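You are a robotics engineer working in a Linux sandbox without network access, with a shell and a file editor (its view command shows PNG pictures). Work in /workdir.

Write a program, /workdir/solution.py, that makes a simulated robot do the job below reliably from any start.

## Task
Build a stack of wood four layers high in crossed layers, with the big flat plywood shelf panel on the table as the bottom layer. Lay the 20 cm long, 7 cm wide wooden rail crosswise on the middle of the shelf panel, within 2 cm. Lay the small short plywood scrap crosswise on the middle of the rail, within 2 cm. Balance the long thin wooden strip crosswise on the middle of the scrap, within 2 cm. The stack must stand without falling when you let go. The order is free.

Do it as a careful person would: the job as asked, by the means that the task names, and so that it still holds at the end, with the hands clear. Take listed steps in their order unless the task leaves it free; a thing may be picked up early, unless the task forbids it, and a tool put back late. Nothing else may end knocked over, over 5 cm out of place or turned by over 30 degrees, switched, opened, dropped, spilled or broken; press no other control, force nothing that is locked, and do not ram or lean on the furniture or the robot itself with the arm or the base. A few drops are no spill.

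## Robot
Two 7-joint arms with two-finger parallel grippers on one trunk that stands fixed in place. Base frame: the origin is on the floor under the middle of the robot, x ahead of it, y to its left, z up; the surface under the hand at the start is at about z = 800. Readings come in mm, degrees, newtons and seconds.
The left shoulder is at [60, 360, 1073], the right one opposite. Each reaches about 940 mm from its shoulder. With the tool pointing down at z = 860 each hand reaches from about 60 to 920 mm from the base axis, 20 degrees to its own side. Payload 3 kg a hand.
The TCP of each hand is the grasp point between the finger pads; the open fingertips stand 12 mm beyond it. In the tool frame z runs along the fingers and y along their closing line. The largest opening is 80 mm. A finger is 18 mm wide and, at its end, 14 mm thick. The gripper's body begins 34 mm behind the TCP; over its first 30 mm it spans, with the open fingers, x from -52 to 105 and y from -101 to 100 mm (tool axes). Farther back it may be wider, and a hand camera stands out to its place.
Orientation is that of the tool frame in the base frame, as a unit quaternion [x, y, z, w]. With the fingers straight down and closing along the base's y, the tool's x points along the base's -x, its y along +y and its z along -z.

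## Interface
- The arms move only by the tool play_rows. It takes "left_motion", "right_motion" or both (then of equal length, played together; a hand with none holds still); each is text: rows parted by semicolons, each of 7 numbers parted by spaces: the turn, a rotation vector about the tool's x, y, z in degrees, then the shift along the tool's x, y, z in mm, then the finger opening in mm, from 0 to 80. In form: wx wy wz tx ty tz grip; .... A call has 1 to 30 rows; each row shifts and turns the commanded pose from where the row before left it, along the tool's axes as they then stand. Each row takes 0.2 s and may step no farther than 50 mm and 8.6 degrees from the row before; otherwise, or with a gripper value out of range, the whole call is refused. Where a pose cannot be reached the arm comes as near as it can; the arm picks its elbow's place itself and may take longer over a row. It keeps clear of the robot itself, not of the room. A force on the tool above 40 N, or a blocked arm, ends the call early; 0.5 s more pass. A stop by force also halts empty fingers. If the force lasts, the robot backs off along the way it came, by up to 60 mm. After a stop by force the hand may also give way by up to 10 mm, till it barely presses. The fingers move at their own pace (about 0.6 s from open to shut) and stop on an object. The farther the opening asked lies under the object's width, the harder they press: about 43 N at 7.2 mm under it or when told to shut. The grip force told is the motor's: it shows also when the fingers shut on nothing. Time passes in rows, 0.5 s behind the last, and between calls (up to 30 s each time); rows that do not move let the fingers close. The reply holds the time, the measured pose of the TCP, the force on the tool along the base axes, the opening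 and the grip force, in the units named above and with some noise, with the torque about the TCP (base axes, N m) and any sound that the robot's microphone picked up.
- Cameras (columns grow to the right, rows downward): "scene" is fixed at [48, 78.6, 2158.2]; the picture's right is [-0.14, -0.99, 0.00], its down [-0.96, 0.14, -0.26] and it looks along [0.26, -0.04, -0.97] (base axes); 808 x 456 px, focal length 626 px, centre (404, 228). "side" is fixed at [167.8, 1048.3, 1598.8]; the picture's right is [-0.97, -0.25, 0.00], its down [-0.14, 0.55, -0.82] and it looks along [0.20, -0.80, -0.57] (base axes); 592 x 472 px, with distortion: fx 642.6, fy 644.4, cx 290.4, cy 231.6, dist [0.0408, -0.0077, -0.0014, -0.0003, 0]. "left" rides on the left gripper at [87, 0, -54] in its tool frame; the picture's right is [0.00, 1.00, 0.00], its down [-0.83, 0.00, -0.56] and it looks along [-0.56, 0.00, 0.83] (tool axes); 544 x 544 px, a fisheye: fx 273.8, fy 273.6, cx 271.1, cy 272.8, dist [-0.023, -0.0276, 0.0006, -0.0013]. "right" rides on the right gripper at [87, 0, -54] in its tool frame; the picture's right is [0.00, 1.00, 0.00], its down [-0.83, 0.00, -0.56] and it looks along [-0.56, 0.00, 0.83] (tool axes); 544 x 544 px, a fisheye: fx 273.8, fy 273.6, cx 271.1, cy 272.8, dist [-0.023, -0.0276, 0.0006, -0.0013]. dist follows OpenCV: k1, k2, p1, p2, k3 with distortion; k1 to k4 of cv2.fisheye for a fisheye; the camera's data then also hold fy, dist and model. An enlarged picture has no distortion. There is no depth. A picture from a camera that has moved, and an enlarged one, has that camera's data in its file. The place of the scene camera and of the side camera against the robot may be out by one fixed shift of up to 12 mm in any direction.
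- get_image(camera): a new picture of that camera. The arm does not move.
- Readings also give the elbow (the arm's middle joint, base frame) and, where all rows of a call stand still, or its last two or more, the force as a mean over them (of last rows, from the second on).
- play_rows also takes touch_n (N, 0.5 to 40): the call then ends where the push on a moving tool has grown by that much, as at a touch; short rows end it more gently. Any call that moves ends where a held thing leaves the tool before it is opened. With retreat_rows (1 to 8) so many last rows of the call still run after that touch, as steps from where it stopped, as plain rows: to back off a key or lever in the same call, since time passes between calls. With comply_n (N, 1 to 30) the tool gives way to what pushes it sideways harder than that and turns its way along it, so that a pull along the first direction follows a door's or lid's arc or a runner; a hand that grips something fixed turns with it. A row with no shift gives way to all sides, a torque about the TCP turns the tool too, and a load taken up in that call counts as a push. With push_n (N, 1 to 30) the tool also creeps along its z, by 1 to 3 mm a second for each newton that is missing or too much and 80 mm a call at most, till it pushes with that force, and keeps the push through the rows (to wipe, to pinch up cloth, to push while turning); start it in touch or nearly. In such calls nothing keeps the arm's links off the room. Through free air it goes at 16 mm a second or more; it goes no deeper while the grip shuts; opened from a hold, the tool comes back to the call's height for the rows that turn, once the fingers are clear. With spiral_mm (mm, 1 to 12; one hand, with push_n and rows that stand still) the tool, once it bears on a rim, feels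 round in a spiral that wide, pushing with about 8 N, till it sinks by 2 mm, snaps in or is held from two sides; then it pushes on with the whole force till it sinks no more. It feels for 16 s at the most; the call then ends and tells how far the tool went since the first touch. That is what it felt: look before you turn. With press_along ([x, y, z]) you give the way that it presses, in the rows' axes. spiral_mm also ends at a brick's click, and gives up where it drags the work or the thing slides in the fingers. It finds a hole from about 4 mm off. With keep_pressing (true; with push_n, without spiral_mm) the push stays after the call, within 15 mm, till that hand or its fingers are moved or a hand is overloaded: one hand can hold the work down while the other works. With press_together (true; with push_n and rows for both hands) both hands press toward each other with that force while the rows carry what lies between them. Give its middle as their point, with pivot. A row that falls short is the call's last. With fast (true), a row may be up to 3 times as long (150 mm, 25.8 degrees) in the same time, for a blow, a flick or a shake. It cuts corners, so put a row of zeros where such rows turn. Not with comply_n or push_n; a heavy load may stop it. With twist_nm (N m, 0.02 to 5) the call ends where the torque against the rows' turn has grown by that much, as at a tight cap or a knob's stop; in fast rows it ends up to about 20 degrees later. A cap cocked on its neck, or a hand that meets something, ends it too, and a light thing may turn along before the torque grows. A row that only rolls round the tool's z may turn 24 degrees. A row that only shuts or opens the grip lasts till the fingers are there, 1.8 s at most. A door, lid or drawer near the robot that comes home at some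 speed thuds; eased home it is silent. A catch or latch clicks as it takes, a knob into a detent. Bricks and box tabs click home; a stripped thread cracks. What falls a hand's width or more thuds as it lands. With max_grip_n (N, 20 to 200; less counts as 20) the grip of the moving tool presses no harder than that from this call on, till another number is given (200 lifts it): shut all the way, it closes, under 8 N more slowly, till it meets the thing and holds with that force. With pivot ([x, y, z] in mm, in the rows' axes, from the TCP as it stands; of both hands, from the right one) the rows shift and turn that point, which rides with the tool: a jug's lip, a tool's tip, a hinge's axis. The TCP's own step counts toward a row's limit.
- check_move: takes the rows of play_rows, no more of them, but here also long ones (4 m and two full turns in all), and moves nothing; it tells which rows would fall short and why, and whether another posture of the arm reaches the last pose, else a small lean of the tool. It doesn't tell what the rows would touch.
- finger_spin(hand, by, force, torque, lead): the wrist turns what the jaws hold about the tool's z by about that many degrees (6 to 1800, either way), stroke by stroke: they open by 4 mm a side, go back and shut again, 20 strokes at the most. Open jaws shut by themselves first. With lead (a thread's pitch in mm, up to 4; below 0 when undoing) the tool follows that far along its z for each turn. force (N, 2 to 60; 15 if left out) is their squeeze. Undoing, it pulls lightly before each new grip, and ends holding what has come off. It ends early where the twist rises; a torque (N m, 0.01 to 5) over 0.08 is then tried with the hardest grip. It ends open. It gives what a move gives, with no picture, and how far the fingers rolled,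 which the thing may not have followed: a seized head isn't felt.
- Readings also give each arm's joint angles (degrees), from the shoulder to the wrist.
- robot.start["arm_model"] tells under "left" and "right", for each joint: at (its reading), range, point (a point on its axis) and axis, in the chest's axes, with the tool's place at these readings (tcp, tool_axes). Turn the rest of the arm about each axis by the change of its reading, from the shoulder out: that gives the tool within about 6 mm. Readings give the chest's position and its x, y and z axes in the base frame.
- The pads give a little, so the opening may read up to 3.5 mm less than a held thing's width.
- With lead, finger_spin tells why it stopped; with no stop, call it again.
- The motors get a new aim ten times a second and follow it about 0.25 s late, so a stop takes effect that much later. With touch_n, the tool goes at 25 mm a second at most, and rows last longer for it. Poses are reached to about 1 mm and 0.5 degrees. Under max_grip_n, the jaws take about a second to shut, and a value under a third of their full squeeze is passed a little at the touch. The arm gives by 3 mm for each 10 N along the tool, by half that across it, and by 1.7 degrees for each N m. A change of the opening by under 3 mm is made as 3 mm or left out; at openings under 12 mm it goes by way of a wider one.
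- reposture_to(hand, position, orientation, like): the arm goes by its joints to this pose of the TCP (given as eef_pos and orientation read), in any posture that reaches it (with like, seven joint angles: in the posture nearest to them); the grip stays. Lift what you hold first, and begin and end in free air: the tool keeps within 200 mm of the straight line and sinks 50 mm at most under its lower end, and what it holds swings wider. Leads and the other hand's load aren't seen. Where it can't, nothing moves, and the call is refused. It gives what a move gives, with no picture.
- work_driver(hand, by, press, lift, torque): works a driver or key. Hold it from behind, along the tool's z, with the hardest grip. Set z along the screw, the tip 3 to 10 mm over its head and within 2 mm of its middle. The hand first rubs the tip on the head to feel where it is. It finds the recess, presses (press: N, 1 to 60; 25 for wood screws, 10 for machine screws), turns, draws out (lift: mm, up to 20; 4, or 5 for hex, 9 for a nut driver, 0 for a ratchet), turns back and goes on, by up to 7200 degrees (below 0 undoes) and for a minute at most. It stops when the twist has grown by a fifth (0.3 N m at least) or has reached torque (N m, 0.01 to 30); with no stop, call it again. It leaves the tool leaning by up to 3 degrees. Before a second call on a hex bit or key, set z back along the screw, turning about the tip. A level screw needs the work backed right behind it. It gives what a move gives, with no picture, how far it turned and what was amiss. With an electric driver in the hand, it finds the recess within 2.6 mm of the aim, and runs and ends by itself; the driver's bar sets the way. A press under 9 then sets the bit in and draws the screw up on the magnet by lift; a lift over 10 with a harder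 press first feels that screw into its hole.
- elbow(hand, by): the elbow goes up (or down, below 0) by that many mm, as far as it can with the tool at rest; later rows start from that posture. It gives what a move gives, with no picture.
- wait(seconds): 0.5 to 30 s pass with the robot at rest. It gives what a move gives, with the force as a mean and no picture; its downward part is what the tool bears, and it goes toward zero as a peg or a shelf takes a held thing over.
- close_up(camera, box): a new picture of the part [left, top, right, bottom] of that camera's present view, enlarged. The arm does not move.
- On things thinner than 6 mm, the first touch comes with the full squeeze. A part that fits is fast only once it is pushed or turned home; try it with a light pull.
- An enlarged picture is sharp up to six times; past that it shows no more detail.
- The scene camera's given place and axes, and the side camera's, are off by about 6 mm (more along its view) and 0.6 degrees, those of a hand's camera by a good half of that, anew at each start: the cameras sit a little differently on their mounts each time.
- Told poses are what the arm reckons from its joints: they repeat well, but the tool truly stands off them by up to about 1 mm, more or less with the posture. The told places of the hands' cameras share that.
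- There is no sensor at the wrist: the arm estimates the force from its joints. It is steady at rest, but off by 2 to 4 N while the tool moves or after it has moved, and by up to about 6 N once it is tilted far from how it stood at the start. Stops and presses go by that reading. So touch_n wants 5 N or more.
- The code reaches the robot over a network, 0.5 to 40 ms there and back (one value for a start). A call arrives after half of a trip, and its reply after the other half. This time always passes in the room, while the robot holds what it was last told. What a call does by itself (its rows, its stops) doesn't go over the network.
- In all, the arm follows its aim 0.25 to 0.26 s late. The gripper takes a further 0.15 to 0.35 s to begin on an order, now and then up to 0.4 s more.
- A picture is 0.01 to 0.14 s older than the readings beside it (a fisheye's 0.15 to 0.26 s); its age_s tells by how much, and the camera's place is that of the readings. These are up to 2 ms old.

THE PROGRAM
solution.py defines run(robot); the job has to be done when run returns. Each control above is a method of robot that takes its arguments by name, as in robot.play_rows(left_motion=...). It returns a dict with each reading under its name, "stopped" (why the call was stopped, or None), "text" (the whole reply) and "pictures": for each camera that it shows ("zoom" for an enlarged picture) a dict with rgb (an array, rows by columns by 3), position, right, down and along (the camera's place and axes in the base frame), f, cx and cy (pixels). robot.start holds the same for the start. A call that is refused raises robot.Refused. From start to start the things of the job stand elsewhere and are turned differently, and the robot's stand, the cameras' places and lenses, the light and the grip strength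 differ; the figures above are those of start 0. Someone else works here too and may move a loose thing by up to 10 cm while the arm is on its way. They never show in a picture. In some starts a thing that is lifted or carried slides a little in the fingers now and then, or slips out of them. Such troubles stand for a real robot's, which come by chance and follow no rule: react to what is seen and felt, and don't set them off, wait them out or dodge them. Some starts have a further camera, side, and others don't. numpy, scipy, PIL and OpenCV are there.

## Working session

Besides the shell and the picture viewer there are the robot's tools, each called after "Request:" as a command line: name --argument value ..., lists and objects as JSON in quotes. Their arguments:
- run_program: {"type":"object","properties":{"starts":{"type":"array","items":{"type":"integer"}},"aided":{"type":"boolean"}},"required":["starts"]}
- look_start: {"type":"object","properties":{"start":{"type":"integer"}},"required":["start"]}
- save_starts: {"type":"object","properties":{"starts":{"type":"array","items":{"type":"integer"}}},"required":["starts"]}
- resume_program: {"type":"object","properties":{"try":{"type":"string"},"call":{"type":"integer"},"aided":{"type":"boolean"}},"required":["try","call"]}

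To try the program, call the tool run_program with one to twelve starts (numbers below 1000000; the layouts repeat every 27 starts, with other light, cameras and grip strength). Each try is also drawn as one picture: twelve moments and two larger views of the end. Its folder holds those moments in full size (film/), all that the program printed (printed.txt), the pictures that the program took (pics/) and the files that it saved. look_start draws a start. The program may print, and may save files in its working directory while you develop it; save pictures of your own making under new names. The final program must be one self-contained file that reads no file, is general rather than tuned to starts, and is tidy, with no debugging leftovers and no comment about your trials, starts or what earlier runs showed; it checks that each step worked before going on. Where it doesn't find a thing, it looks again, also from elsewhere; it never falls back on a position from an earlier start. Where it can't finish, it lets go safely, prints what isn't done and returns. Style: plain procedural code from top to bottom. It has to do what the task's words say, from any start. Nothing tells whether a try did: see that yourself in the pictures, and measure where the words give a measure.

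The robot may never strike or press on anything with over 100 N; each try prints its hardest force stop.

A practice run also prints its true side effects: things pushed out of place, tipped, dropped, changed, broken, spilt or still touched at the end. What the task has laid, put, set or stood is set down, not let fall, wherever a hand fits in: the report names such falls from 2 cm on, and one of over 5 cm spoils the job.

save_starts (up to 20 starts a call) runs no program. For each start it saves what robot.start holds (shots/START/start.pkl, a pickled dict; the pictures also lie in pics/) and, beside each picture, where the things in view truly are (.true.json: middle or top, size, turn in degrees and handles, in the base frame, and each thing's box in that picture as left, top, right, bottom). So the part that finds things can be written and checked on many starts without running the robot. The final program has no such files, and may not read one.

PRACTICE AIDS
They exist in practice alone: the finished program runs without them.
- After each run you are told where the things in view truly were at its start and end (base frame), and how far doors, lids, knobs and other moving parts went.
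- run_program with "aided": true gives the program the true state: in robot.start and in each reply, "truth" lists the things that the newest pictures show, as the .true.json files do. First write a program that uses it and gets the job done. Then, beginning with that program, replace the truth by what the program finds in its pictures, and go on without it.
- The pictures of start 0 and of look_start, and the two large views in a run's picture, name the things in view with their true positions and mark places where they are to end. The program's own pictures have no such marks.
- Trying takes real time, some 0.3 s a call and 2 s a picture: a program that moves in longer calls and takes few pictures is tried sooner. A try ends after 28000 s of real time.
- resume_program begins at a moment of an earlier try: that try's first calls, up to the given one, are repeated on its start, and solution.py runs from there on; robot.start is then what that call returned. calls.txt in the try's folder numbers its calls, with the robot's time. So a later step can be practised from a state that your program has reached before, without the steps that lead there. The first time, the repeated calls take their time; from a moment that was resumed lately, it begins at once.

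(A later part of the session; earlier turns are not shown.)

Request:
run_program --starts '[2,3,6,13,21,25,26,5]' --aided true

```text
start 2: the program ran to its end; ended at 272 s after 123 calls; force stops 0; side effects: none; picture: runs/009_start2/film.png
truly, at the start (base frame, mm): fir rail middle [413.0, 324.0, 809.0], turned -180.0 degrees; plywood shelf panel middle [410.0, -120.0, 809.0], turned 90.0 degrees; plywood scrap middle [639.0, 304.0, 809.0], turned -180.0 degrees; fir trim strip middle [522.0, 417.0, 806.0], turned -180.0 degrees; brad nailer middle [606.0, 110.0, 966.0], turned 78.0 degrees; beige brad nailer trigger middle [600.0, 82.0, 960.0], slid to -0.0 (shut 0.0, open 7.0); beige brad nailer depth dial middle [647.0, 199.0, 1068.0], turned to 90.0 degrees (shut 0.0, open 180.0); beige brad nailer safety tip middle [632.0, 232.0, 1058.0], slid to -0.0 (shut 0.0, open 7.0); pack two left latch middle [556.0, 67.0, 824.0], turned to -0.0 degrees (shut 0.0, open 8.0); beige impact driver square bit middle [727.0, 92.0, 1008.0], turned to 0.0 degrees (shut 0.0, open 360.0); battery pack middle [595.0, 59.0, 821.0], turned 78.0 degrees; tape measure middle [565.0, 215.0, 833.0], turned 160.0 degrees; beige impact driver trigger middle [786.0, -6.0, 949.0], slid to -0.0 (shut 0.0, open 7.0); impact driver middle [788.0, -11.0, 942.0], turned 121.0 degrees; glue bottle middle [695.0, -5.0, 817.0], turned -12.0 degrees; screw carton lid middle [706.0, 267.0, 1035.0], turned to 147.1 degrees (shut 0.0, open 175.0)
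truly, at the end (base frame, mm): fir rail middle [410.0, -121.0, 827.0], turned -180.0 degrees; plywood shelf panel middle [410.0, -120.0, 809.0], turned 90.0 degrees; plywood scrap middle [410.0, -121.0, 845.0], turned 90.0 degrees; fir trim strip middle [409.0, -121.0, 860.0], turned -178.0 degrees; beige brad nailer trigger middle [600.0, 82.0, 960.0], slid to -0.0 (shut 0.0, open 7.0); brad nailer middle [606.0, 110.0, 966.0], turned 78.0 degrees; pack two left latch middle [556.0, 67.0, 824.0], turned to -0.0 degrees (shut 0.0, open 8.0); battery pack middle [595.0, 59.0, 821.0], turned 78.0 degrees; beige brad nailer depth dial middle [647.0, 199.0, 1068.0], turned to 90.0 degrees (shut 0.0, open 180.0); beige impact driver square bit middle [727.0, 92.0, 1008.0], turned to 0.0 degrees (shut 0.0, open 360.0); glue bottle middle [695.0, -5.0, 817.0], turned -12.0 degrees; beige brad nailer safety tip middle [632.0, 232.0, 1058.0], slid to -0.0 (shut 0.0, open 7.0); tape measure middle [565.0, 215.0, 833.0], turned 160.0 degrees; beige impact driver direction switch middle [783.0, -11.0, 971.0], slid to 4.0 (shut -4.0, open 4.0); glue bottle cap middle [709.0, 61.0, 817.0], turned -12.0 degrees; beige impact driver trigger middle [786.0, -6.0, 949.0], slid to -0.0 (shut 0.0, open 7.0)
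truly, parts that move: beige brad nailer trigger slides from 0 (shut) to 7 (open) mm: -0 at the start, -0 to -0 on the way, -0 at the end; beige brad nailer depth dial turns from 0 (shut) to 180 (open) degrees: 90 at the start, 90 to 90 on the way, 90 at the end; beige brad nailer safety tip slides from 0 (shut) to 7 (open) mm: -0 at the start, -0 to -0 on the way, -0 at the end; pack two left latch turns from 0 (shut) to 8 (open) degrees: -0 at the start, -0 to -0 on the way, -0 at the end; beige impact driver square bit turns from 0 (shut) to 360 (open) degrees: 0 at the start, 0 to 0 on the way, 0 at the end; beige impact driver trigger slides from 0 (shut) to 7 (open) mm: -0 at the start, -0 to -0 on the way, -0 at the end; screw carton lid turns from 0 (shut) to 175 (open) degrees: 147.1 at the start, 147.1 to 147.1 on the way, 147.1 at the end; screw carton first flap turns from 0 (shut) to 170 (open) degrees: 55 at the start, 55 to 55 on the way, 55 at the end
The stack stands.
calls 123 surveys 2 real 426

start 3: the program ran to its end; ended at 197 s after 103 calls; force stops 0; side effects: none; picture: runs/009_start3/film.png
truly, at the start (base frame, mm): fir rail middle [363.0, 159.0, 809.0], turned -180.0 degrees; plywood shelf panel middle [368.0, -147.0, 809.0], turned 97.0 degrees; plywood scrap middle [727.0, 340.0, 809.0], turned -180.0 degrees; fir trim strip middle [543.0, 243.0, 806.0], turned -180.0 degrees; brad nailer middle [606.0, 60.0, 966.0], turned 78.0 degrees; beige brad nailer trigger middle [600.0, 32.0, 960.0], slid to -0.0 (shut 0.0, open 7.0); beige brad nailer safety tip middle [632.0, 182.0, 1058.0], slid to -0.0 (shut 0.0, open 7.0); pack two left latch middle [556.0, 17.0, 824.0], turned to -0.0 degrees (shut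 0.0, open 8.0); beige brad nailer depth dial middle [647.0, 149.0, 1068.0], turned to 90.0 degrees (shut 0.0, open 180.0); battery pack middle [595.0, 9.0, 821.0], turned 78.0 degrees; beige impact driver square bit middle [727.0, 42.0, 1008.0], turned to 0.0 degrees (shut 0.0, open 360.0); screw carton lid middle [706.0, 217.0, 1035.0], turned to 147.1 degrees (shut 0.0, open 175.0); tape measure middle [565.0, 165.0, 833.0], turned 160.0 degrees; glue bottle middle [695.0, -55.0, 817.0], turned -12.0 degrees; glue bottle cap middle [709.0, 11.0, 817.0], turned -12.0 degrees; beige impact driver trigger middle [786.0, -56.0, 949.0], slid to -0.0 (shut 0.0, open 7.0)
truly, at the end (base frame, mm): fir rail middle [369.0, -144.0, 827.0], turned -173.0 degrees; plywood shelf panel middle [368.0, -147.0, 809.0], turned 97.0 degrees; plywood scrap middle [371.0, -144.0, 845.0], turned 97.0 degrees; fir trim strip middle [372.0, -144.0, 860.0], turned -174.0 degrees; beige brad nailer trigger middle [600.0, 32.0, 960.0], slid to -0.0 (shut 0.0, open 7.0); brad nailer middle [606.0, 60.0, 966.0], turned 78.0 degrees; pack two left latch middle [556.0, 17.0, 824.0], turned to -0.0 degrees (shut 0.0, open 8.0); battery pack middle [595.0, 9.0, 821.0], turned 78.0 degrees; beige brad nailer depth dial middle [647.0, 149.0, 1068.0], turned to 90.0 degrees (shut 0.0, open 180.0); beige brad nailer safety tip middle [632.0, 182.0, 1058.0], slid to -0.0 (shut 0.0, open 7.0); tape measure middle [565.0, 165.0, 833.0], turned 160.0 degrees; beige impact driver square bit middle [727.0, 42.0, 1008.0], turned to 0.0 degrees (shut 0.0, open 360.0); glue bottle middle [695.0, -55.0, 817.0], turned -12.0 degrees; glue bottle cap middle [709.0, 11.0, 817.0], turned -12.0 degrees; beige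 impact driver trigger middle [786.0, -56.0, 949.0], slid to -0.0 (shut 0.0, open 7.0); impact driver middle [788.0, -61.0, 942.0], turned 121.0 degrees
truly, parts that move: beige brad nailer trigger slides from 0 (shut) to 7 (open) mm: -0 at the start, -0 to -0 on the way, -0 at the end; beige brad nailer safety tip slides from 0 (shut) to 7 (open) mm: -0 at the start, -0 to -0 on the way, -0 at the end; pack two left latch turns from 0 (shut) to 8 (open) degrees: -0 at the start, -0 to -0 on the way, -0 at the end; beige brad nailer depth dial turns from 0 (shut) to 180 (open) degrees: 90 at the start, 90 to 90 on the way, 90 at the end; beige impact driver square bit turns from 0 (shut) to 360 (open) degrees: 0 at the start, 0 to 0 on the way, 0 at the end; screw carton lid turns from 0 (shut) to 175 (open) degrees: 147.1 at the start, 147.1 to 147.1 on the way, 147.1 at the end; beige impact driver trigger slides from 0 (shut) to 7 (open) mm: -0 at the start, -0 to -0 on the way, -0 at the end; screw carton second flap turns from 0 (shut) to 170 (open) degrees: 36 at the start, 36 to 36 on the way, 36 at the end
The stack stands.
calls 103 surveys 1 real 251

start 6: the program ran to its end; ended at 174 s after 87 calls; force stops 0; side effects: none; picture: runs/009_start6/film.png
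truly, at the start (base frame, mm): fir rail middle [597.0, 186.0, 809.0], turned -180.0 degrees; plywood shelf panel middle [607.0, -139.0, 809.0], turned -91.0 degrees; plywood scrap middle [899.0, 297.0, 809.0], turned -180.0 degrees; fir trim strip middle [691.0, 327.0, 806.0], turned -180.0 degrees; beige brad nailer trigger middle [850.0, 32.0, 960.0], slid to -0.0 (shut 0.0, open 7.0); brad nailer middle [856.0, 60.0, 966.0], turned 78.0 degrees; pack two left latch middle [806.0, 18.0, 824.0], turned to -0.0 degrees (shut 0.0, open 8.0); beige brad nailer safety tip middle [882.0, 183.0, 1058.0], slid to -0.0 (shut 0.0, open 7.0); battery pack middle [845.0, 9.0, 821.0], turned 78.0 degrees; tape measure middle [815.0, 166.0, 833.0], turned 160.0 degrees; beige brad nailer depth dial middle [897.0, 149.0, 1068.0], turned to 90.0 degrees (shut 0.0, open 180.0)
truly, at the end (base frame, mm): fir rail middle [608.0, -137.0, 827.0], turned 179.0 degrees; plywood shelf panel middle [607.0, -139.0, 809.0], turned -91.0 degrees; plywood scrap middle [610.0, -137.0, 845.0], turned 89.0 degrees; fir trim strip middle [609.0, -136.0, 860.0], turned 179.0 degrees; beige brad nailer trigger middle [850.0, 32.0, 960.0], slid to -0.0 (shut 0.0, open 7.0); brad nailer middle [856.0, 60.0, 966.0], turned 78.0 degrees; pack two left latch middle [806.0, 18.0, 824.0], turned to -0.0 degrees (shut 0.0, open 8.0); battery pack middle [845.0, 9.0, 821.0], turned 78.0 degrees; beige brad nailer depth dial middle [897.0, 149.0, 1068.0], turned to 90.0 degrees (shut 0.0, open 180.0); beige brad nailer safety tip middle [882.0, 183.0, 1058.0], slid to -0.0 (shut 0.0, open 7.0); tape measure middle [815.0, 166.0, 833.0], turned 160.0 degrees; beige impact driver square bit middle [977.0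, 42.0, 1008.0], turned to 0.0 degrees (shut 0.0, open 360.0); glue bottle middle [945.0, -55.0, 817.0], turned -12.0 degrees; glue bottle cap middle [959.0, 11.0, 817.0], turned -12.0 degrees; beige impact driver trigger middle [1036.0, -56.0, 949.0], slid to -0.0 (shut 0.0, open 7.0)
truly, parts that move: beige brad nailer trigger slides from 0 (shut) to 7 (open) mm: -0 at the start, -0 to -0 on the way, -0 at the end; pack two left latch turns from 0 (shut) to 8 (open) degrees: -0 at the start, -0 to -0 on the way, -0 at the end; beige brad nailer safety tip slides from 0 (shut) to 7 (open) mm: -0 at the start, -0 to -0 on the way, -0 at the end; beige brad nailer depth dial turns from 0 (shut) to 180 (open) degrees: 90 at the start, 90 to 90 on the way, 90 at the end; screw carton lid turns from 0 (shut) to 175 (open) degrees: 147.1 at the start, 147.1 to 147.1 on the way, 147.1 at the end; beige impact driver square bit turns from 0 (shut) to 360 (open) degrees: 0 at the start, 0 to 0 on the way, 0 at the end; screw carton first flap turns from 0 (shut) to 170 (open) degrees: 55 at the start, 55 to 55 on the way, 55 at the end; screw carton second flap turns from 0 (shut) to 170 (open) degrees: 36 at the start, 36 to 36 on the way, 36 at the end
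The stack stands.
calls 87 surveys 1 real 238

start 13: the program ran to its end; ended at 174 s after 93 calls; force stops 0; side effects: none; picture: runs/009_start13/film.png
truly, at the start (base frame, mm): fir rail middle [291.0, 195.0, 809.0], turned 180.0 degrees; plywood shelf panel middle [360.0, -120.0, 809.0], turned 90.0 degrees; plywood scrap middle [536.0, 287.0, 809.0], turned 180.0 degrees; fir trim strip middle [489.0, 365.0, 806.0], turned 180.0 degrees; brad nailer middle [556.0, 109.0, 966.0], turned 78.0 degrees; beige brad nailer trigger middle [550.0, 81.0, 960.0], slid to -0.0 (shut 0.0, open 7.0); pack two left latch middle [506.0, 67.0, 824.0], turned to -0.0 degrees (shut 0.0, open 8.0); beige brad nailer safety tip middle [582.0, 232.0, 1058.0], slid to -0.0 (shut 0.0, open 7.0); beige brad nailer depth dial middle [597.0, 199.0, 1068.0], turned to 90.0 degrees (shut 0.0, open 180.0); battery pack middle [545.0, 59.0, 821.0], turned 78.0 degrees; beige impact driver square bit middle [677.0, 92.0, 1008.0], turned to 0.0 degrees (shut 0.0, open 360.0); screw carton lid middle [656.0, 267.0, 1035.0], turned to 147.1 degrees (shut 0.0, open 175.0); tape measure middle [515.0, 215.0, 833.0], turned 160.0 degrees; glue bottle middle [645.0, -6.0, 817.0], turned -12.0 degrees; beige impact driver direction switch middle [733.0, -11.0, 971.0], slid to 4.0 (shut -4.0, open 4.0); beige impact driver trigger middle [735.0, -7.0, 949.0], slid to -0.0 (shut 0.0, open 7.0)
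truly, at the end (base frame, mm): fir rail middle [369.0, -119.0, 827.0], turned -180.0 degrees; plywood shelf panel middle [360.0, -120.0, 809.0], turned 90.0 degrees; plywood scrap middle [370.0, -120.0, 845.0], turned 90.0 degrees; fir trim strip middle [368.0, -118.0, 860.0], turned -180.0 degrees; beige brad nailer trigger middle [550.0, 81.0, 960.0], slid to -0.0 (shut 0.0, open 7.0); brad nailer middle [556.0, 109.0, 966.0], turned 78.0 degrees; pack two left latch middle [506.0, 67.0, 824.0], turned to -0.0 degrees (shut 0.0, open 8.0); battery pack middle [545.0, 59.0, 821.0], turned 78.0 degrees; beige brad nailer depth dial middle [597.0, 199.0, 1068.0], turned to 90.0 degrees (shut 0.0, open 180.0); beige impact driver square bit middle [677.0, 92.0, 1008.0], turned to 0.0 degrees (shut 0.0, open 360.0); glue bottle middle [645.0, -6.0, 817.0], turned -12.0 degrees; beige brad nailer safety tip middle [582.0, 232.0, 1058.0], slid to -0.0 (shut 0.0, open 7.0); tape measure middle [515.0, 215.0, 833.0], turned 160.0 degrees; beige impact driver direction switch middle [733.0, -11.0, 971.0], slid to 4.0 (shut -4.0, open 4.0); glue bottle cap middle [659.0, 60.0, 817.0], turned -12.0 degrees; beige impact driver trigger middle [735.0, -7.0, 949.0], slid to -0.0 (shut 0.0, open 7.0)
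truly, parts that move: beige brad nailer trigger slides from 0 (shut) to 7 (open) mm: -0 at the start, -0 to -0 on the way, -0 at the end; pack two left latch turns from 0 (shut) to 8 (open) degrees: -0 at the start, -0 to -0 on the way, -0 at the end; beige brad nailer safety tip slides from 0 (shut) to 7 (open) mm: -0 at the start, -0 to -0 on the way, -0 at the end; beige brad nailer depth dial turns from 0 (shut) to 180 (open) degrees: 90 at the start, 90 to 90 on the way, 90 at the end; beige impact driver square bit turns from 0 (shut) to 360 (open) degrees: 0 at the start, 0 to 0 on the way, 0 at the end; screw carton lid turns from 0 (shut) to 175 (open) degrees: 147.1 at the start, 147.1 to 147.1 on the way, 147.1 at the end; beige impact driver direction switch slides from -4 (shut) to 4 (open) mm: 4 at the start, 4 to 4 on the way, 4 at the end; beige impact driver trigger slides from 0 (shut) to 7 (open) mm: -0 at the start, -0 to -0 on the way, -0 at the end
The stack stands.
calls 93 surveys 1 real 222

start 21: the program ran to its end; ended at 187 s after 94 calls; force stops 0; side effects: none; picture: runs/009_start21/film.png
truly, at the start (base frame, mm): fir rail middle [320.0, 160.0, 809.0], turned -180.0 degrees; plywood shelf panel middle [360.0, -170.0, 809.0], turned 90.0 degrees; plywood scrap middle [670.0, 311.0, 809.0], turned -180.0 degrees; fir trim strip middle [454.0, 349.0, 806.0], turned -180.0 degrees; brad nailer middle [556.0, 60.0, 966.0], turned 78.0 degrees; beige brad nailer trigger middle [550.0, 32.0, 960.0], slid to -0.0 (shut 0.0, open 7.0); beige brad nailer depth dial middle [597.0, 149.0, 1068.0], turned to 90.0 degrees (shut 0.0, open 180.0); beige brad nailer safety tip middle [582.0, 182.0, 1058.0], slid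 to -0.0 (shut 0.0, open 7.0); beige impact driver square bit middle [677.0, 42.0, 1008.0], turned to 0.0 degrees (shut 0.0, open 360.0); pack two left latch middle [506.0, 17.0, 824.0], turned to -0.0 degrees (shut 0.0, open 8.0); battery pack middle [545.0, 9.0, 821.0], turned 78.0 degrees; pack two right latch middle [584.0, 1.0, 824.0], turned to -0.0 degrees (shut 0.0, open 8.0); screw carton lid middle [656.0, 217.0, 1035.0], turned to 147.1 degrees (shut 0.0, open 175.0); tape measure middle [515.0, 165.0, 833.0], turned 160.0 degrees; screw carton first flap middle [728.0, 148.0, 1030.0], turned to 55.0 degrees (shut 0.0, open 170.0); impact driver middle [738.0, -61.0, 942.0], turned 121.0 degrees
truly, at the end (base frame, mm): fir rail middle [361.0, -167.0, 827.0], turned -180.0 degrees; plywood shelf panel middle [360.0, -170.0, 809.0], turned 90.0 degrees; plywood scrap middle [361.0, -167.0, 845.0], turned -90.0 degrees; fir trim strip middle [362.0, -167.0, 860.0], turned -180.0 degrees; beige brad nailer trigger middle [550.0, 32.0, 960.0], slid to -0.0 (shut 0.0, open 7.0); brad nailer middle [556.0, 60.0, 966.0], turned 78.0 degrees; pack two left latch middle [506.0, 17.0, 824.0], turned to -0.0 degrees (shut 0.0, open 8.0); battery pack middle [545.0, 9.0, 821.0], turned 78.0 degrees; pack two right latch middle [584.0, 1.0, 824.0], turned to -0.0 degrees (shut 0.0, open 8.0); beige brad nailer depth dial middle [597.0, 149.0, 1068.0], turned to 90.0 degrees (shut 0.0, open 180.0); beige impact driver square bit middle [677.0, 42.0, 1008.0], turned to 0.0 degrees (shut 0.0, open 360.0); glue bottle middle [645.0, -55.0, 817.0], turned -12.0 degrees; beige brad nailer safety tip middle [582.0, 182.0, 1058.0], slid to -0.0 (shut 0.0, open 7.0); tape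 measure middle [515.0, 165.0, 833.0], turned 160.0 degrees; beige impact driver direction switch middle [733.0, -61.0, 971.0], slid to 4.0 (shut -4.0, open 4.0); glue bottle cap middle [659.0, 11.0, 817.0], turned -12.0 degrees
truly, parts that move: beige brad nailer trigger slides from 0 (shut) to 7 (open) mm: -0 at the start, -0 to -0 on the way, -0 at the end; beige brad nailer depth dial turns from 0 (shut) to 180 (open) degrees: 90 at the start, 90 to 90 on the way, 90 at the end; beige brad nailer safety tip slides from 0 (shut) to 7 (open) mm: -0 at the start, -0 to -0 on the way, -0 at the end; beige impact driver square bit turns from 0 (shut) to 360 (open) degrees: 0 at the start, 0 to 0 on the way, 0 at the end; pack two left latch turns from 0 (shut) to 8 (open) degrees: -0 at the start, -0 to -0 on the way, -0 at the end; pack two right latch turns from 0 (shut) to 8 (open) degrees: -0 at the start, -0 to -0 on the way, -0 at the end; screw carton lid turns from 0 (shut) to 175 (open) degrees: 147.1 at the start, 147.1 to 155.2 on the way, 149.9 at the end; screw carton first flap turns from 0 (shut) to 170 (open) degrees: 55 at the start, 55 to 55 on the way, 55 at the end
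The stack stands.
calls 94 surveys 1 real 244

start 25: the program ran to its end; ended at 280 s after 129 calls; force stops 0; side effects: none; picture: runs/009_start25/film.png
truly, at the start (base frame, mm): fir rail middle [485.0, 298.0, 809.0], turned -180.0 degrees; plywood shelf panel middle [360.0, -170.0, 809.0], turned 90.0 degrees; plywood scrap middle [718.0, 362.0, 809.0], turned 180.0 degrees; fir trim strip middle [349.0, 361.0, 806.0], turned 180.0 degrees; beige impact driver square bit middle [677.0, 42.0, 1008.0], turned to 0.0 degrees (shut 0.0, open 360.0); brad nailer middle [556.0, 59.0, 966.0], turned 78.0 degrees; beige brad nailer trigger middle [550.0, 31.0, 960.0], slid to -0.0 (shut 0.0, open 7.0); beige impact driver direction switch middle [733.0, -61.0, 971.0], slid to 4.0 (shut -4.0, open 4.0); impact driver middle [738.0, -61.0, 942.0], turned 120.0 degrees; beige impact driver trigger middle [735.0, -57.0, 949.0], slid to -0.0 (shut 0.0, open 7.0); beige brad nailer depth dial middle [597.0, 149.0, 1068.0], turned to 90.0 degrees (shut 0.0, open 180.0); screw carton first flap middle [728.0, 147.0, 1030.0], turned to 55.0 degrees (shut 0.0, open 170.0); beige brad nailer safety tip middle [582.0, 182.0, 1058.0], slid to -0.0 (shut 0.0, open 7.0); pack two right latch middle [584.0, 1.0, 824.0], turned to -0.0 degrees (shut 0.0, open 8.0); glue bottle middle [645.0, -56.0, 817.0], turned -12.0 degrees; glue bottle cap middle [659.0, 10.0, 817.0], turned -12.0 degrees
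truly, at the end (base frame, mm): fir rail middle [360.0, -169.0, 827.0], turned -180.0 degrees; plywood shelf panel middle [360.0, -170.0, 809.0], turned 90.0 degrees; plywood scrap middle [360.0, -171.0, 845.0], turned 90.0 degrees; fir trim strip middle [361.0, -171.0, 860.0], turned -179.0 degrees; beige brad nailer trigger middle [550.0, 31.0, 960.0], slid to -0.0 (shut 0.0, open 7.0); brad nailer middle [556.0, 59.0, 966.0], turned 78.0 degrees; pack two left latch middle [506.0, 17.0, 824.0], turned to -0.0 degrees (shut 0.0, open 8.0); battery pack middle [545.0, 9.0, 821.0], turned 78.0 degrees; pack two right latch middle [584.0, 1.0, 824.0], turned to -0.0 degrees (shut 0.0, open 8.0); beige brad nailer depth dial middle [597.0, 149.0, 1068.0], turned to 90.0 degrees (shut 0.0, open 180.0); beige impact driver square bit middle [677.0, 42.0, 1008.0], turned to 0.0 degrees (shut 0.0, open 360.0); glue bottle middle [645.0, -56.0, 817.0], turned -12.0 degrees; beige brad nailer safety tip middle [582.0, 182.0, 1058.0], slid to -0.0 (shut 0.0, open 7.0); tape measure middle [515.0, 165.0, 833.0], turned 160.0 degrees; glue bottle cap middle [659.0, 10.0, 817.0], turned -12.0 degrees; beige impact driver trigger middle [735.0, -57.0, 949.0], slid to -0.0 (shut 0.0, open 7.0)
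truly, parts that move: beige impact driver square bit turns from 0 (shut) to 360 (open) degrees: 0 at the start, 0 to 0 on the way, 0 at the end; beige brad nailer trigger slides from 0 (shut) to 7 (open) mm: -0 at the start, -0 to -0 on the way, -0 at the end; beige impact driver direction switch slides from -4 (shut) to 4 (open) mm: 4 at the start, 4 to 4 on the way, 4 at the end; beige impact driver trigger slides from 0 (shut) to 7 (open) mm: -0 at the start, -0 to -0 on the way, -0 at the end; beige brad nailer depth dial turns from 0 (shut) to 180 (open) degrees: 90 at the start, 90 to 90 on the way, 90 at the end; screw carton first flap turns from 0 (shut) to 170 (open) degrees: 55 at the start, 55 to 55 on the way, 55 at the end; beige brad nailer safety tip slides from 0 (shut) to 7 (open) mm: -0 at the start, -0 to -0 on the way, -0 at the end; pack two right latch turns from 0 (shut) to 8 (open) degrees: -0 at the start, -0 to -0 on the way, -0 at the end
The stack stands.
calls 129 surveys 2 real 426

start 26: the program ran to its end; ended at 255 s after 134 calls; force stops 0; side effects: none; picture: runs/009_start26/film.png
truly, at the start (base frame, mm): fir rail middle [332.0, 202.0, 809.0], turned -180.0 degrees; plywood shelf panel middle [333.0, -171.0, 809.0], turned 94.0 degrees; plywood scrap middle [425.0, 366.0, 809.0], turned -180.0 degrees; fir trim strip middle [437.0, 290.0, 806.0], turned 180.0 degrees; beige impact driver direction switch middle [733.0, -61.0, 971.0], slid to 4.0 (shut -4.0, open 4.0); impact driver middle [738.0, -61.0, 942.0], turned 120.0 degrees; beige impact driver trigger middle [735.0, -57.0, 949.0], slid to -0.0 (shut 0.0, open 7.0); beige impact driver square bit middle [677.0, 42.0, 1008.0], turned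 to 0.0 degrees (shut 0.0, open 360.0); brad nailer middle [556.0, 59.0, 966.0], turned 78.0 degrees; glue bottle middle [645.0, -56.0, 817.0], turned -12.0 degrees; pack one left latch middle [710.0, -91.0, 824.0], turned to -0.0 degrees (shut 0.0, open 8.0); pack two right latch middle [584.0, 1.0, 824.0], turned to -0.0 degrees (shut 0.0, open 8.0); glue bottle cap middle [659.0, 10.0, 817.0], turned -12.0 degrees; battery pack middle [744.0, -71.0, 821.0], turned 120.0 degrees; battery pack middle [545.0, 9.0, 821.0], turned 78.0 degrees; beige brad nailer depth dial middle [597.0, 149.0, 1068.0], turned to 90.0 degrees (shut 0.0, open 180.0)
truly, at the end (base frame, mm): fir rail middle [333.0, -167.0, 827.0], turned -175.0 degrees; plywood shelf panel middle [333.0, -171.0, 809.0], turned 94.0 degrees; plywood scrap middle [333.0, -166.0, 845.0], turned -84.0 degrees; fir trim strip middle [332.0, -165.0, 860.0], turned -174.0 degrees; beige brad nailer trigger middle [550.0, 31.0, 960.0], slid to -0.0 (shut 0.0, open 7.0); brad nailer middle [556.0, 59.0, 966.0], turned 78.0 degrees; pack two left latch middle [506.0, 17.0, 824.0], turned to -0.0 degrees (shut 0.0, open 8.0); battery pack middle [545.0, 9.0, 821.0], turned 78.0 degrees; pack two right latch middle [584.0, 1.0, 824.0], turned to -0.0 degrees (shut 0.0, open 8.0); beige brad nailer depth dial middle [597.0, 149.0, 1068.0], turned to 90.0 degrees (shut 0.0, open 180.0); beige brad nailer safety tip middle [582.0, 182.0, 1058.0], slid to -0.0 (shut 0.0, open 7.0); beige impact driver square bit middle [677.0, 42.0, 1008.0], turned to 0.0 degrees (shut 0.0, open 360.0); tape measure middle [515.0, 165.0, 833.0], turned 160.0 degrees; glue bottle middle [645.0, -56.0, 817.0], turned -12.0 degrees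; glue bottle cap middle [659.0, 10.0, 817.0], turned -12.0 degrees; beige impact driver direction switch middle [733.0, -61.0, 971.0], slid to 4.0 (shut -4.0, open 4.0)
truly, parts that move: beige impact driver direction switch slides from -4 (shut) to 4 (open) mm: 4 at the start, 4 to 4 on the way, 4 at the end; beige impact driver trigger slides from 0 (shut) to 7 (open) mm: -0 at the start, -0 to -0 on the way, -0 at the end; beige impact driver square bit turns from 0 (shut) to 360 (open) degrees: 0 at the start, 0 to 0 on the way, 0 at the end; pack one left latch turns from 0 (shut) to 8 (open) degrees: -0 at the start, -0 to -0 on the way, -0 at the end; pack two right latch turns from 0 (shut) to 8 (open) degrees: -0 at the start, -0 to -0 on the way, -0 at the end; beige brad nailer depth dial turns from 0 (shut) to 180 (open) degrees: 90 at the start, 90 to 90 on the way, 90 at the end; beige brad nailer safety tip slides from 0 (shut) to 7 (open) mm: -0 at the start, -0 to -0 on the way, -0 at the end; screw carton lid turns from 0 (shut) to 175 (open) degrees: 147.1 at the start, 147.1 to 147.1 on the way, 147.1 at the end
The stack stands.
calls 134 surveys 3 real 381

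start 5: the program ran to its end; ended at 188 s after 94 calls; force stops 0; side effects: none; picture: runs/009_start5/film.png
truly, at the start (base frame, mm): fir rail middle [327.0, 213.0, 809.0], turned -180.0 degrees; plywood shelf panel middle [315.0, -116.0, 809.0], turned 89.0 degrees; plywood scrap middle [605.0, 265.0, 809.0], turned -180.0 degrees; fir trim strip middle [329.0, 368.0, 806.0], turned -180.0 degrees; brad nailer middle [556.0, 60.0, 966.0], turned 78.0 degrees; beige brad nailer depth dial middle [597.0, 149.0, 1068.0], turned to 90.0 degrees (shut 0.0, open 180.0); beige brad nailer safety tip middle [582.0, 182.0, 1058.0], slid to -0.0 (shut 0.0, open 7.0); beige impact driver square bit middle [677.0, 42.0, 1008.0], turned to 0.0 degrees (shut 0.0, open 360.0); screw carton lid middle [656.0, 217.0, 1035.0], turned to 147.1 degrees (shut 0.0, open 175.0); pack two left latch middle [506.0, 17.0, 824.0], turned to -0.0 degrees (shut 0.0, open 8.0); screw carton first flap middle [728.0, 148.0, 1030.0], turned to 55.0 degrees (shut 0.0, open 170.0); battery pack middle [545.0, 9.0, 821.0], turned 78.0 degrees; pack two right latch middle [584.0, 1.0, 824.0], turned to -0.0 degrees (shut 0.0, open 8.0); beige impact driver direction switch middle [733.0, -61.0, 971.0], slid to 4.0 (shut -4.0, open 4.0); tape measure middle [515.0, 165.0, 833.0], turned 160.0 degrees; beige impact driver trigger middle [736.0, -56.0, 949.0], slid to -0.0 (shut 0.0, open 7.0)
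truly, at the end (base frame, mm): fir rail middle [319.0, -112.0, 827.0], turned 178.0 degrees; plywood shelf panel middle [315.0, -116.0, 809.0], turned 89.0 degrees; plywood scrap middle [319.0, -112.0, 845.0], turned 88.0 degrees; fir trim strip middle [319.0, -111.0, 860.0], turned 177.0 degrees; brad nailer middle [556.0, 60.0, 966.0], turned 78.0 degrees; pack two left latch middle [506.0, 17.0, 824.0], turned to -0.0 degrees (shut 0.0, open 8.0); battery pack middle [545.0, 9.0, 821.0], turned 78.0 degrees; beige brad nailer depth dial middle [597.0, 149.0, 1068.0], turned to 90.0 degrees (shut 0.0, open 180.0); pack two right latch middle [584.0, 1.0, 824.0], turned to -0.0 degrees (shut 0.0, open 8.0); beige brad nailer safety tip middle [582.0, 182.0, 1058.0], slid to -0.0 (shut 0.0, open 7.0); tape measure middle [515.0, 165.0, 833.0], turned 160.0 degrees; beige impact driver square bit middle [677.0, 42.0, 1008.0], turned to 0.0 degrees (shut 0.0, open 360.0); glue bottle middle [645.0, -55.0, 817.0], turned -12.0 degrees; glue bottle cap middle [659.0, 11.0, 817.0], turned -12.0 degrees; beige impact driver direction switch middle [733.0, -61.0, 971.0], slid to 4.0 (shut -4.0, open 4.0); screw carton lid middle [656.0, 217.0, 1035.0], turned to 147.1 degrees (shut 0.0, open 175.0)
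truly, parts that move: beige brad nailer depth dial turns from 0 (shut) to 180 (open) degrees: 90 at the start, 90 to 90 on the way, 90 at the end; beige brad nailer safety tip slides from 0 (shut) to 7 (open) mm: -0 at the start, -0 to -0 on the way, -0 at the end; beige impact driver square bit turns from 0 (shut) to 360 (open) degrees: 0 at the start, 0 to 0 on the way, 0 at the end; screw carton lid turns from 0 (shut) to 175 (open) degrees: 147.1 at the start, 147.1 to 147.1 on the way, 147.1 at the end; pack two left latch turns from 0 (shut) to 8 (open) degrees: -0 at the start, -0 to -0 on the way, -0 at the end; screw carton first flap turns from 0 (shut) to 170 (open) degrees: 55 at the start, 55 to 55 on the way, 55 at the end; pack two right latch turns from 0 (shut) to 8 (open) degrees: -0 at the start, -0 to -0 on the way, -0 at the end; beige impact driver direction switch slides from -4 (shut) to 4 (open) mm: 4 at the start, 4 to 4 on the way, 4 at the end
The stack stands.
calls 94 surveys 1 real 239
```

```bash
cd /workdir; cat > dev/lg.sh <<'E'
#!/bin/bash
# condensed log: run [from] [to]
awk -v a=${2:-0} -v b=${3:-9999} '{n=substr($1,2,length($1)-2)+0} n>=a && n<=b' /workdir/runs/$1/log.txt | grep -v -e '   \. [a-z_]* rows.*\]  *$' | sed -e 's/  */ /g' -e 's/\[ /[/g' -e 's/stopped in row \([0-9]*\) (left hand): the force on the tool changed.*/touch \1/' -e 's/ q \[[^]]*\]//' | cut -c1-${4:-260}
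E
chmod +x dev/lg.sh; for s in 2 13; do echo "== $s"; dev/lg.sh 009_start$s 26; done
```

```text
== 2
[27] confirm panel 0.81 [410. -123.8 808.8] err(-0.0 -3.8 -0.2 -0.1) | rail 0.84 [413.7 321. 809.5] err(0.7 -3.0 0.5 -0.0) | scrap 0.81 [640. 300.6 809. ] err(1.0 -3.4 0.0 -0.2) | strip 0.47 [391.9 160.9 860.6] err(-130.1 -256.1 54.6 -0.6)
[27] candidates strip base 800 0.68[522 416 806] 0.41 0.44
[27] candidates strip base 818 0.41 0.35 0.43 0.21 0.28
[27] candidates strip base 837 0.41 0.19 0.50[564 18 843] 0.36 0.43
[27] candidates strip base 855 0.52[561 20 861] 0.39 0.40 0.32 0.42
[27] survey True mount [0.13, -0.41, 5.4, -0.17, 0.23, 0.06] panel [407.9 -121.2 808.8] 90 err(-2.1 -1.2 -0.2 -0.1) | rail [411.1 323. 809.5] -0 err(-1.9 -1.0 0.5 -0.1) | scrap [637.1 302.6 809. ] 0 err(-1.9 -1.4 0.0 0.1) | strip [520.4 417.6 806. ] -0 err(-1.
[27] plan_step rail cost 0.06 strain 0.01 [411.1 323. 815.7 -180.1 -5. 0. ] shift None
[32] confirm rail 0.61 [411. 323.8 809.5] err(26.0 86.8 0.5 3.7) | strip 0.79 [522.2 417. 806. ] err(0.2 -0.0 0.0 -0.1)
[32] plan_step rail cost 0.02 strain 0.01 [411. 323.8 815.7 -180.3 -5. 0. ] shift None
[37] take FAILED
[37] carry False
[51] confirm panel 1.00 [408.1 -121.1 808.8] err(-1.9 -1.1 -0.2 -0.1) | rail 0.12 [411. 323.8 809.5] err(26.0 88.8 0.5 3.7) | scrap 0.97 [636.8 302.2 809. ] err(-2.2 -1.8 0.0 -0.5) | strip 0.56 [521. 415.5 806. ] err(-1.0 -1.5 0.0 -0.0)
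[51] candidates rail base 800 1.00[384 234 810] 0.90[384 234 810] 0.44 0.29 0.30 0.16 0.39 0.35 0.61[382 215 810] 0.53[382 214 810]
[51] candidates rail base 818 0.61[379 238 827] 0.71[384 235 815] 0.38 0.26 0.50 0.39 0.25 0.15 0.31 0.19
[51] candidates strip base 800 0.53[602 241 806] 0.61[598 242 812] 0.37 0.36
[51] candidates strip base 818 0.49 0.07 0.46 0.36 0.52[392 215 824] 0.44 0.53[368 217 824] 0.61[594 243 824] 0.56[596 243 819]
[51] candidates strip base 837 0.56[397 219 843] 0.52[396 222 853] 0.51[583 105 843] 0.46 0.37 0.27 0.42 0.39 0.56[363 222 843] 0.57[366 222 843]
[51] candidates strip base 855 0.48 0.38 0.33 0.26 0.59[389 126 861] 0.61[388 124 860] 0.40 0.40 0.57[389 161 861] 0.53[389 159 855]
[63] confirm panel 0.99 [406.5 -121.7 808.8] err(-3.5 -1.7 -0.2 -0.2) | scrap 0.95 [636.4 302.2 809. ] err(-2.6 -1.8 0.0 -0.3) | rail 0.93 [381.9 234. 809.5] err(-3.1 -1.0 0.5 -0.6) | strip 0.50 [388.3 124. 859.9] err(-133.7 -293.0 53.9 -1.2)
[63] candidates strip base 800 0.79[520 418 806] 0.76[520 418 804] 0.50[750 217 806] 0.45 0.24
[63] candidates strip base 818 0.40 0.45 0.41 0.39 0.28 0.53[596 241 824] 0.54[595 241 824] 0.40
[63] candidates strip base 837 0.36 0.23 0.43 0.42 0.52[561 14 843] 0.45 0.19 0.13 0.50 0.43
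[63] candidates strip base 855 0.32 0.22 0.45 0.46 0.39 0.30 0.41 0.30 0.38 0.24
[63] survey True mount [0.23, 0.22, 5.7, -0.09, 0.22, 0.11] panel [407.7 -121. 808.8] 90 err(-2.3 -1.0 -0.2 -0.1) | scrap [637.1 302.5 809. ] -0 err(-1.9 -1.5 0.0 -0.1) | rail [383.4 234.1 809.5] 176 err(-1.6 -0.9 0.5 -0.4) | strip [520.5 417.7 806. ] -0 err(-
[63] plan_step rail cost 0.07 strain 0.00 [383.4 234.1 816.1 -4.4 8. -0. ] shift None
[65] confirm rail 1.00 [383.8 235.1 809.5] err(-1.2 0.1 0.5 -0.4)
[65] plan_step rail cost 0.03 strain 0.00 [383.8 235.1 816.1 -4.4 8. -0. ] shift None
[69] take held [-0.6 0.3 6.5]
[71] confirm panel 0.25 [407.7 -121. 808.8] err(-2.3 -1.0 -0.2 -0.1)
[71] laying_pose held [-0.2 -0.1 6.5] pitch 7.6; change [0.7 0. -0.1 0.2 -0.4 0.3]
[73] . play_rows rows 30 touch [408.7 -121.4 833.5 0.1 7.8 0.4] F [0.7 -0.4 0.1] gap 69.7 elb 106 STOP touch 16
[80] confirm panel 1.00 [407.9 -119.3 808.8] err(-2.1 0.7 -0.2 -0.0) | rail 1.00 [408.3 -121.1 827.1] err(-1.7 -0.1 0.1 -0.1)
[80] inspect True
[80] carry True
[80] plan_step scrap cost 0.79 strain 0.15 [616.2 306.1 832.4 -60.1 -20. 0. ] shift [0. 42. 0.]
[85] confirm scrap 1.00 [637. 304.1 809. ] err(-2.0 0.1 0.0 0.1)
[85] plan_step scrap cost 0.70 strain 0.56 [649. 304.1 816.4 0.1 -10. -0. ] shift None
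[91] confirm scrap 1.00 [637. 303.5 809. ] err(-2.0 -0.5 0.0 -0.1)
[91] plan_step scrap cost 0.72 strain 0.62 [649. 303.5 816.4 -0.1 -10. -0. ] shift None
[95] take held [12.8 0.4 4.9]
[98] confirm rail 0.93 [408.8 -120.6 827.1] err(-1.2 0.4 0.1 0.1)
[98] laying_pose held [12.8 0.4 4.9] pitch 10.2; change [-0. 0.9 -0.3 -0. -0.2 0.3]
[100] . play_rows rows 30 touch [408.1 -131.8 852.9 -90. -10.3 0.1] F [0.9 0.1 0.4] gap 39.3 elb 50 STOP touch 13
[106] confirm panel 1.00 [407.6 -119.1 808.8] err(-2.4 0.9 -0.2 -0.2) | rail 1.00 [407.9 -121. 827.1] err(-2.1 -0.0 0.1 -0.1) | scrap 0.99 [407.2 -120.7 845.6] err(-1.8 0.3 0.6 0.0)
[106] inspect True
[106] carry True
[106] plan_step strip cost 0.00 strain 0.00 [520.5 417.7 815. -0.2 0. 0. ] shift None
[108] confirm strip 0.96 [520.4 416.4 806. ] err(-1.6 -0.6 0.0 -0.1)
[108] plan_step strip cost 0.00 strain 0.00 [520.4 416.4 815. -0.1 0. 0. ] shift None
[112] take held [0.1 -0.2 9.3]
[115] confirm scrap 0.94 [406.9 -120.3 845.6] err(-2.1 0.7 0.6 1.6)
[115] laying_pose held [0.1 -0.2 9.3] pitch 0.3; change [-0.2 0.6 0.3 1.9 -0.3 -0.2]
[117] . play_rows rows 30 touch [407.4 -120.8 869.4 2.1 -0.2 -0.5] F [0.1 -0.3 0.3] gap 29.2 elb 10 STOP touch 16
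[123] confirm panel 1.00 [407.5 -119.4 808.8] err(-2.5 0.6 -0.2 -0.1) | rail 0.91 [407.8 -121.3 827.1] err(-2.2 -0.3 0.1 -0.1) | scrap 0.93 [407.2 -120.8 845.6] err(-2.8 0.2 0.6 0.1) | strip 0.98 [406.8 -120.8 860.6] err(-2.2 0.2 0.6 -0.4)
[123] inspect True
[123] carry True
== 13
[27] confirm panel 1.00 [360.4 -120.1 808.8] err(0.4 -0.1 -0.2 0.0) | rail 0.87 [290.1 194. 809.5] err(-0.9 -1.0 0.5 0.1) | scrap 0.93 [535.3 286.3 809. ] err(-0.7 -0.7 0.0 0.2) | strip 0.90 [488.1 364.9 806. ] err(-0.9 -0.1 0.0 0.0)
[27] survey True mount [1.77, 0.13, 2.22, -0.31, -0.1, -0.26] panel [360.4 -118.7 808.8] 90 err(0.4 1.3 -0.2 -0.1) | rail [290.7 195.2 809.5] 0 err(-0.3 0.2 0.5 0.1) | scrap [535.7 287. 809. ] -0 err(-0.3 -0.0 0.0 -0.0) | strip [489. 365.5 806. ] 0 err(-0.0 0.
[27] plan_step rail cost 0.15 strain 0.01 [290.7 195.2 817. 0.1 16. 0. ] shift None
[30] confirm rail 1.00 [291.5 195.8 809.5] err(0.5 0.8 0.5 -0.1)
[30] plan_step rail cost 0.10 strain 0.01 [291.5 195.8 817. -0.1 16. 0. ] shift None
[35] take held [-0.6 0. 7.5]
[37] confirm panel nan [360.4 -118.7 808.8] err(0.4 1.3 -0.2 -0.1)
[37] laying_pose held [7.5 0.3 11.9] pitch -15.7; change [10.4 -0.2 1.9 0.4 -0.3 -0.2]
[39] . play_rows rows 30 touch [370.7 -119.2 834.5 0.2 15.9 -0.2] F [0.8 -0.7 0.6] gap 69.8 elb 82 STOP touch 17
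[46] confirm panel 0.85 [360.1 -118.2 808.8] err(0.1 1.8 -0.2 -0.1) | rail 0.98 [369. -118.6 827.1] err(-0.0 0.4 0.1 0.1)
[46] inspect True
[46] carry True
[46] plan_step scrap cost 0.79 strain 0.12 [535.7 291.1 832.4 -90. -20. 0. ] shift [-105. 0. 0.]
[51] confirm scrap 1.00 [536.5 287.4 809. ] err(0.5 0.4 0.0 0.5) | strip 1.00 [489. 365.1 806. ] err(0.0 0.1 0.0 0.2)
[51] plan_step scrap cost 0.81 strain 0.12 [536.5 291.5 832.4 -89.5 -20. 0. ] shift [-105. 0. 0.]
[54] . play_rows rows 12 touch [536. 290.8 832.5 -89.5 -20. -0. ] F [-0.4 -0.3 1.4] gap 0.0 elb 32 STOP touch 8
[57] confirm scrap 1.00 [432. 287.1 809. ] err(0.0 0.1 0.0 0.5)
[57] slide True
[57] plan_step scrap cost 0.14 strain 0.00 [420. 287. 816.1 0.5 8. 0. ] shift None
[62] confirm scrap 1.00 [431.6 287.6 809. ] err(-0.4 0.6 0.0 0.3) | strip 0.89 [483.3 365.4 806. ] err(-5.7 0.4 0.0 0.1)
[62] plan_step scrap cost 0.09 strain 0.00 [419.6 287.6 816.1 0.3 8. 0. ] shift None
[66] take held [-12.4 0.4 4.7]
[68] confirm rail 1.00 [369.1 -119.5 827.1] err(0.1 -0.5 0.1 0.3)
[68] laying_pose held [-12.4 0.4 4.7] pitch -8.0; change [-0.3 -1.3 -0.7 0. 0. 0.2]
[70] . play_rows rows 30 touch [369.2 -108. 851.8 -90. 8.1 -0.2] F [-0.2 -0.3 1. ] gap 39.5 elb 36 STOP touch 15
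[76] confirm panel 0.84 [360. -119.4 808.8] err(-0.0 0.6 -0.2 -0.1) | rail 0.97 [368.8 -118.6 827.1] err(-0.2 0.4 0.1 0.1) | scrap 1.00 [369.4 -118.6 845.6] err(-0.6 1.4 0.6 0.2)
[76] inspect True
[76] carry True
[76] plan_step strip cost 0.08 strain 0.06 [483.3 365.4 816.1 0.1 8. 0. ] shift None
[78] confirm strip 1.00 [489.8 365.6 806. ] err(0.8 0.6 0.0 -0.1)
[78] plan_step strip cost 0.08 strain 0.06 [489.8 365.6 816.1 -0.1 8. 0. ] shift None
[82] take held [-0.9 0. 9.6]
[85] confirm scrap 1.00 [369.3 -118.4 845.6] err(-0.7 1.6 0.6 0.2)
[85] laying_pose held [-0.6 0.8 9.5] pitch -8.3; change [0.7 -0.6 -0.6 0.4 0.3 0.5]
[87] . play_rows rows 30 touch [370.2 -119.5 870.3 0.6 8.1 0.3] F [-0.3 0. -0.1] gap 29.3 elb 14 STOP touch 16
[93] confirm panel 0.84 [359.8 -119.3 808.8] err(-0.2 0.7 -0.2 -0.0) | rail 0.88 [368.9 -118.5 827.1] err(-0.1 0.5 0.1 0.1) | scrap 0.82 [369.4 -119. 845.6] err(-0.6 1.0 0.6 0.2) | strip 1.00 [368.6 -117.7 860.6] err(0.6 0.3 0.6 0.4)
[93] inspect True
[93] carry True
```

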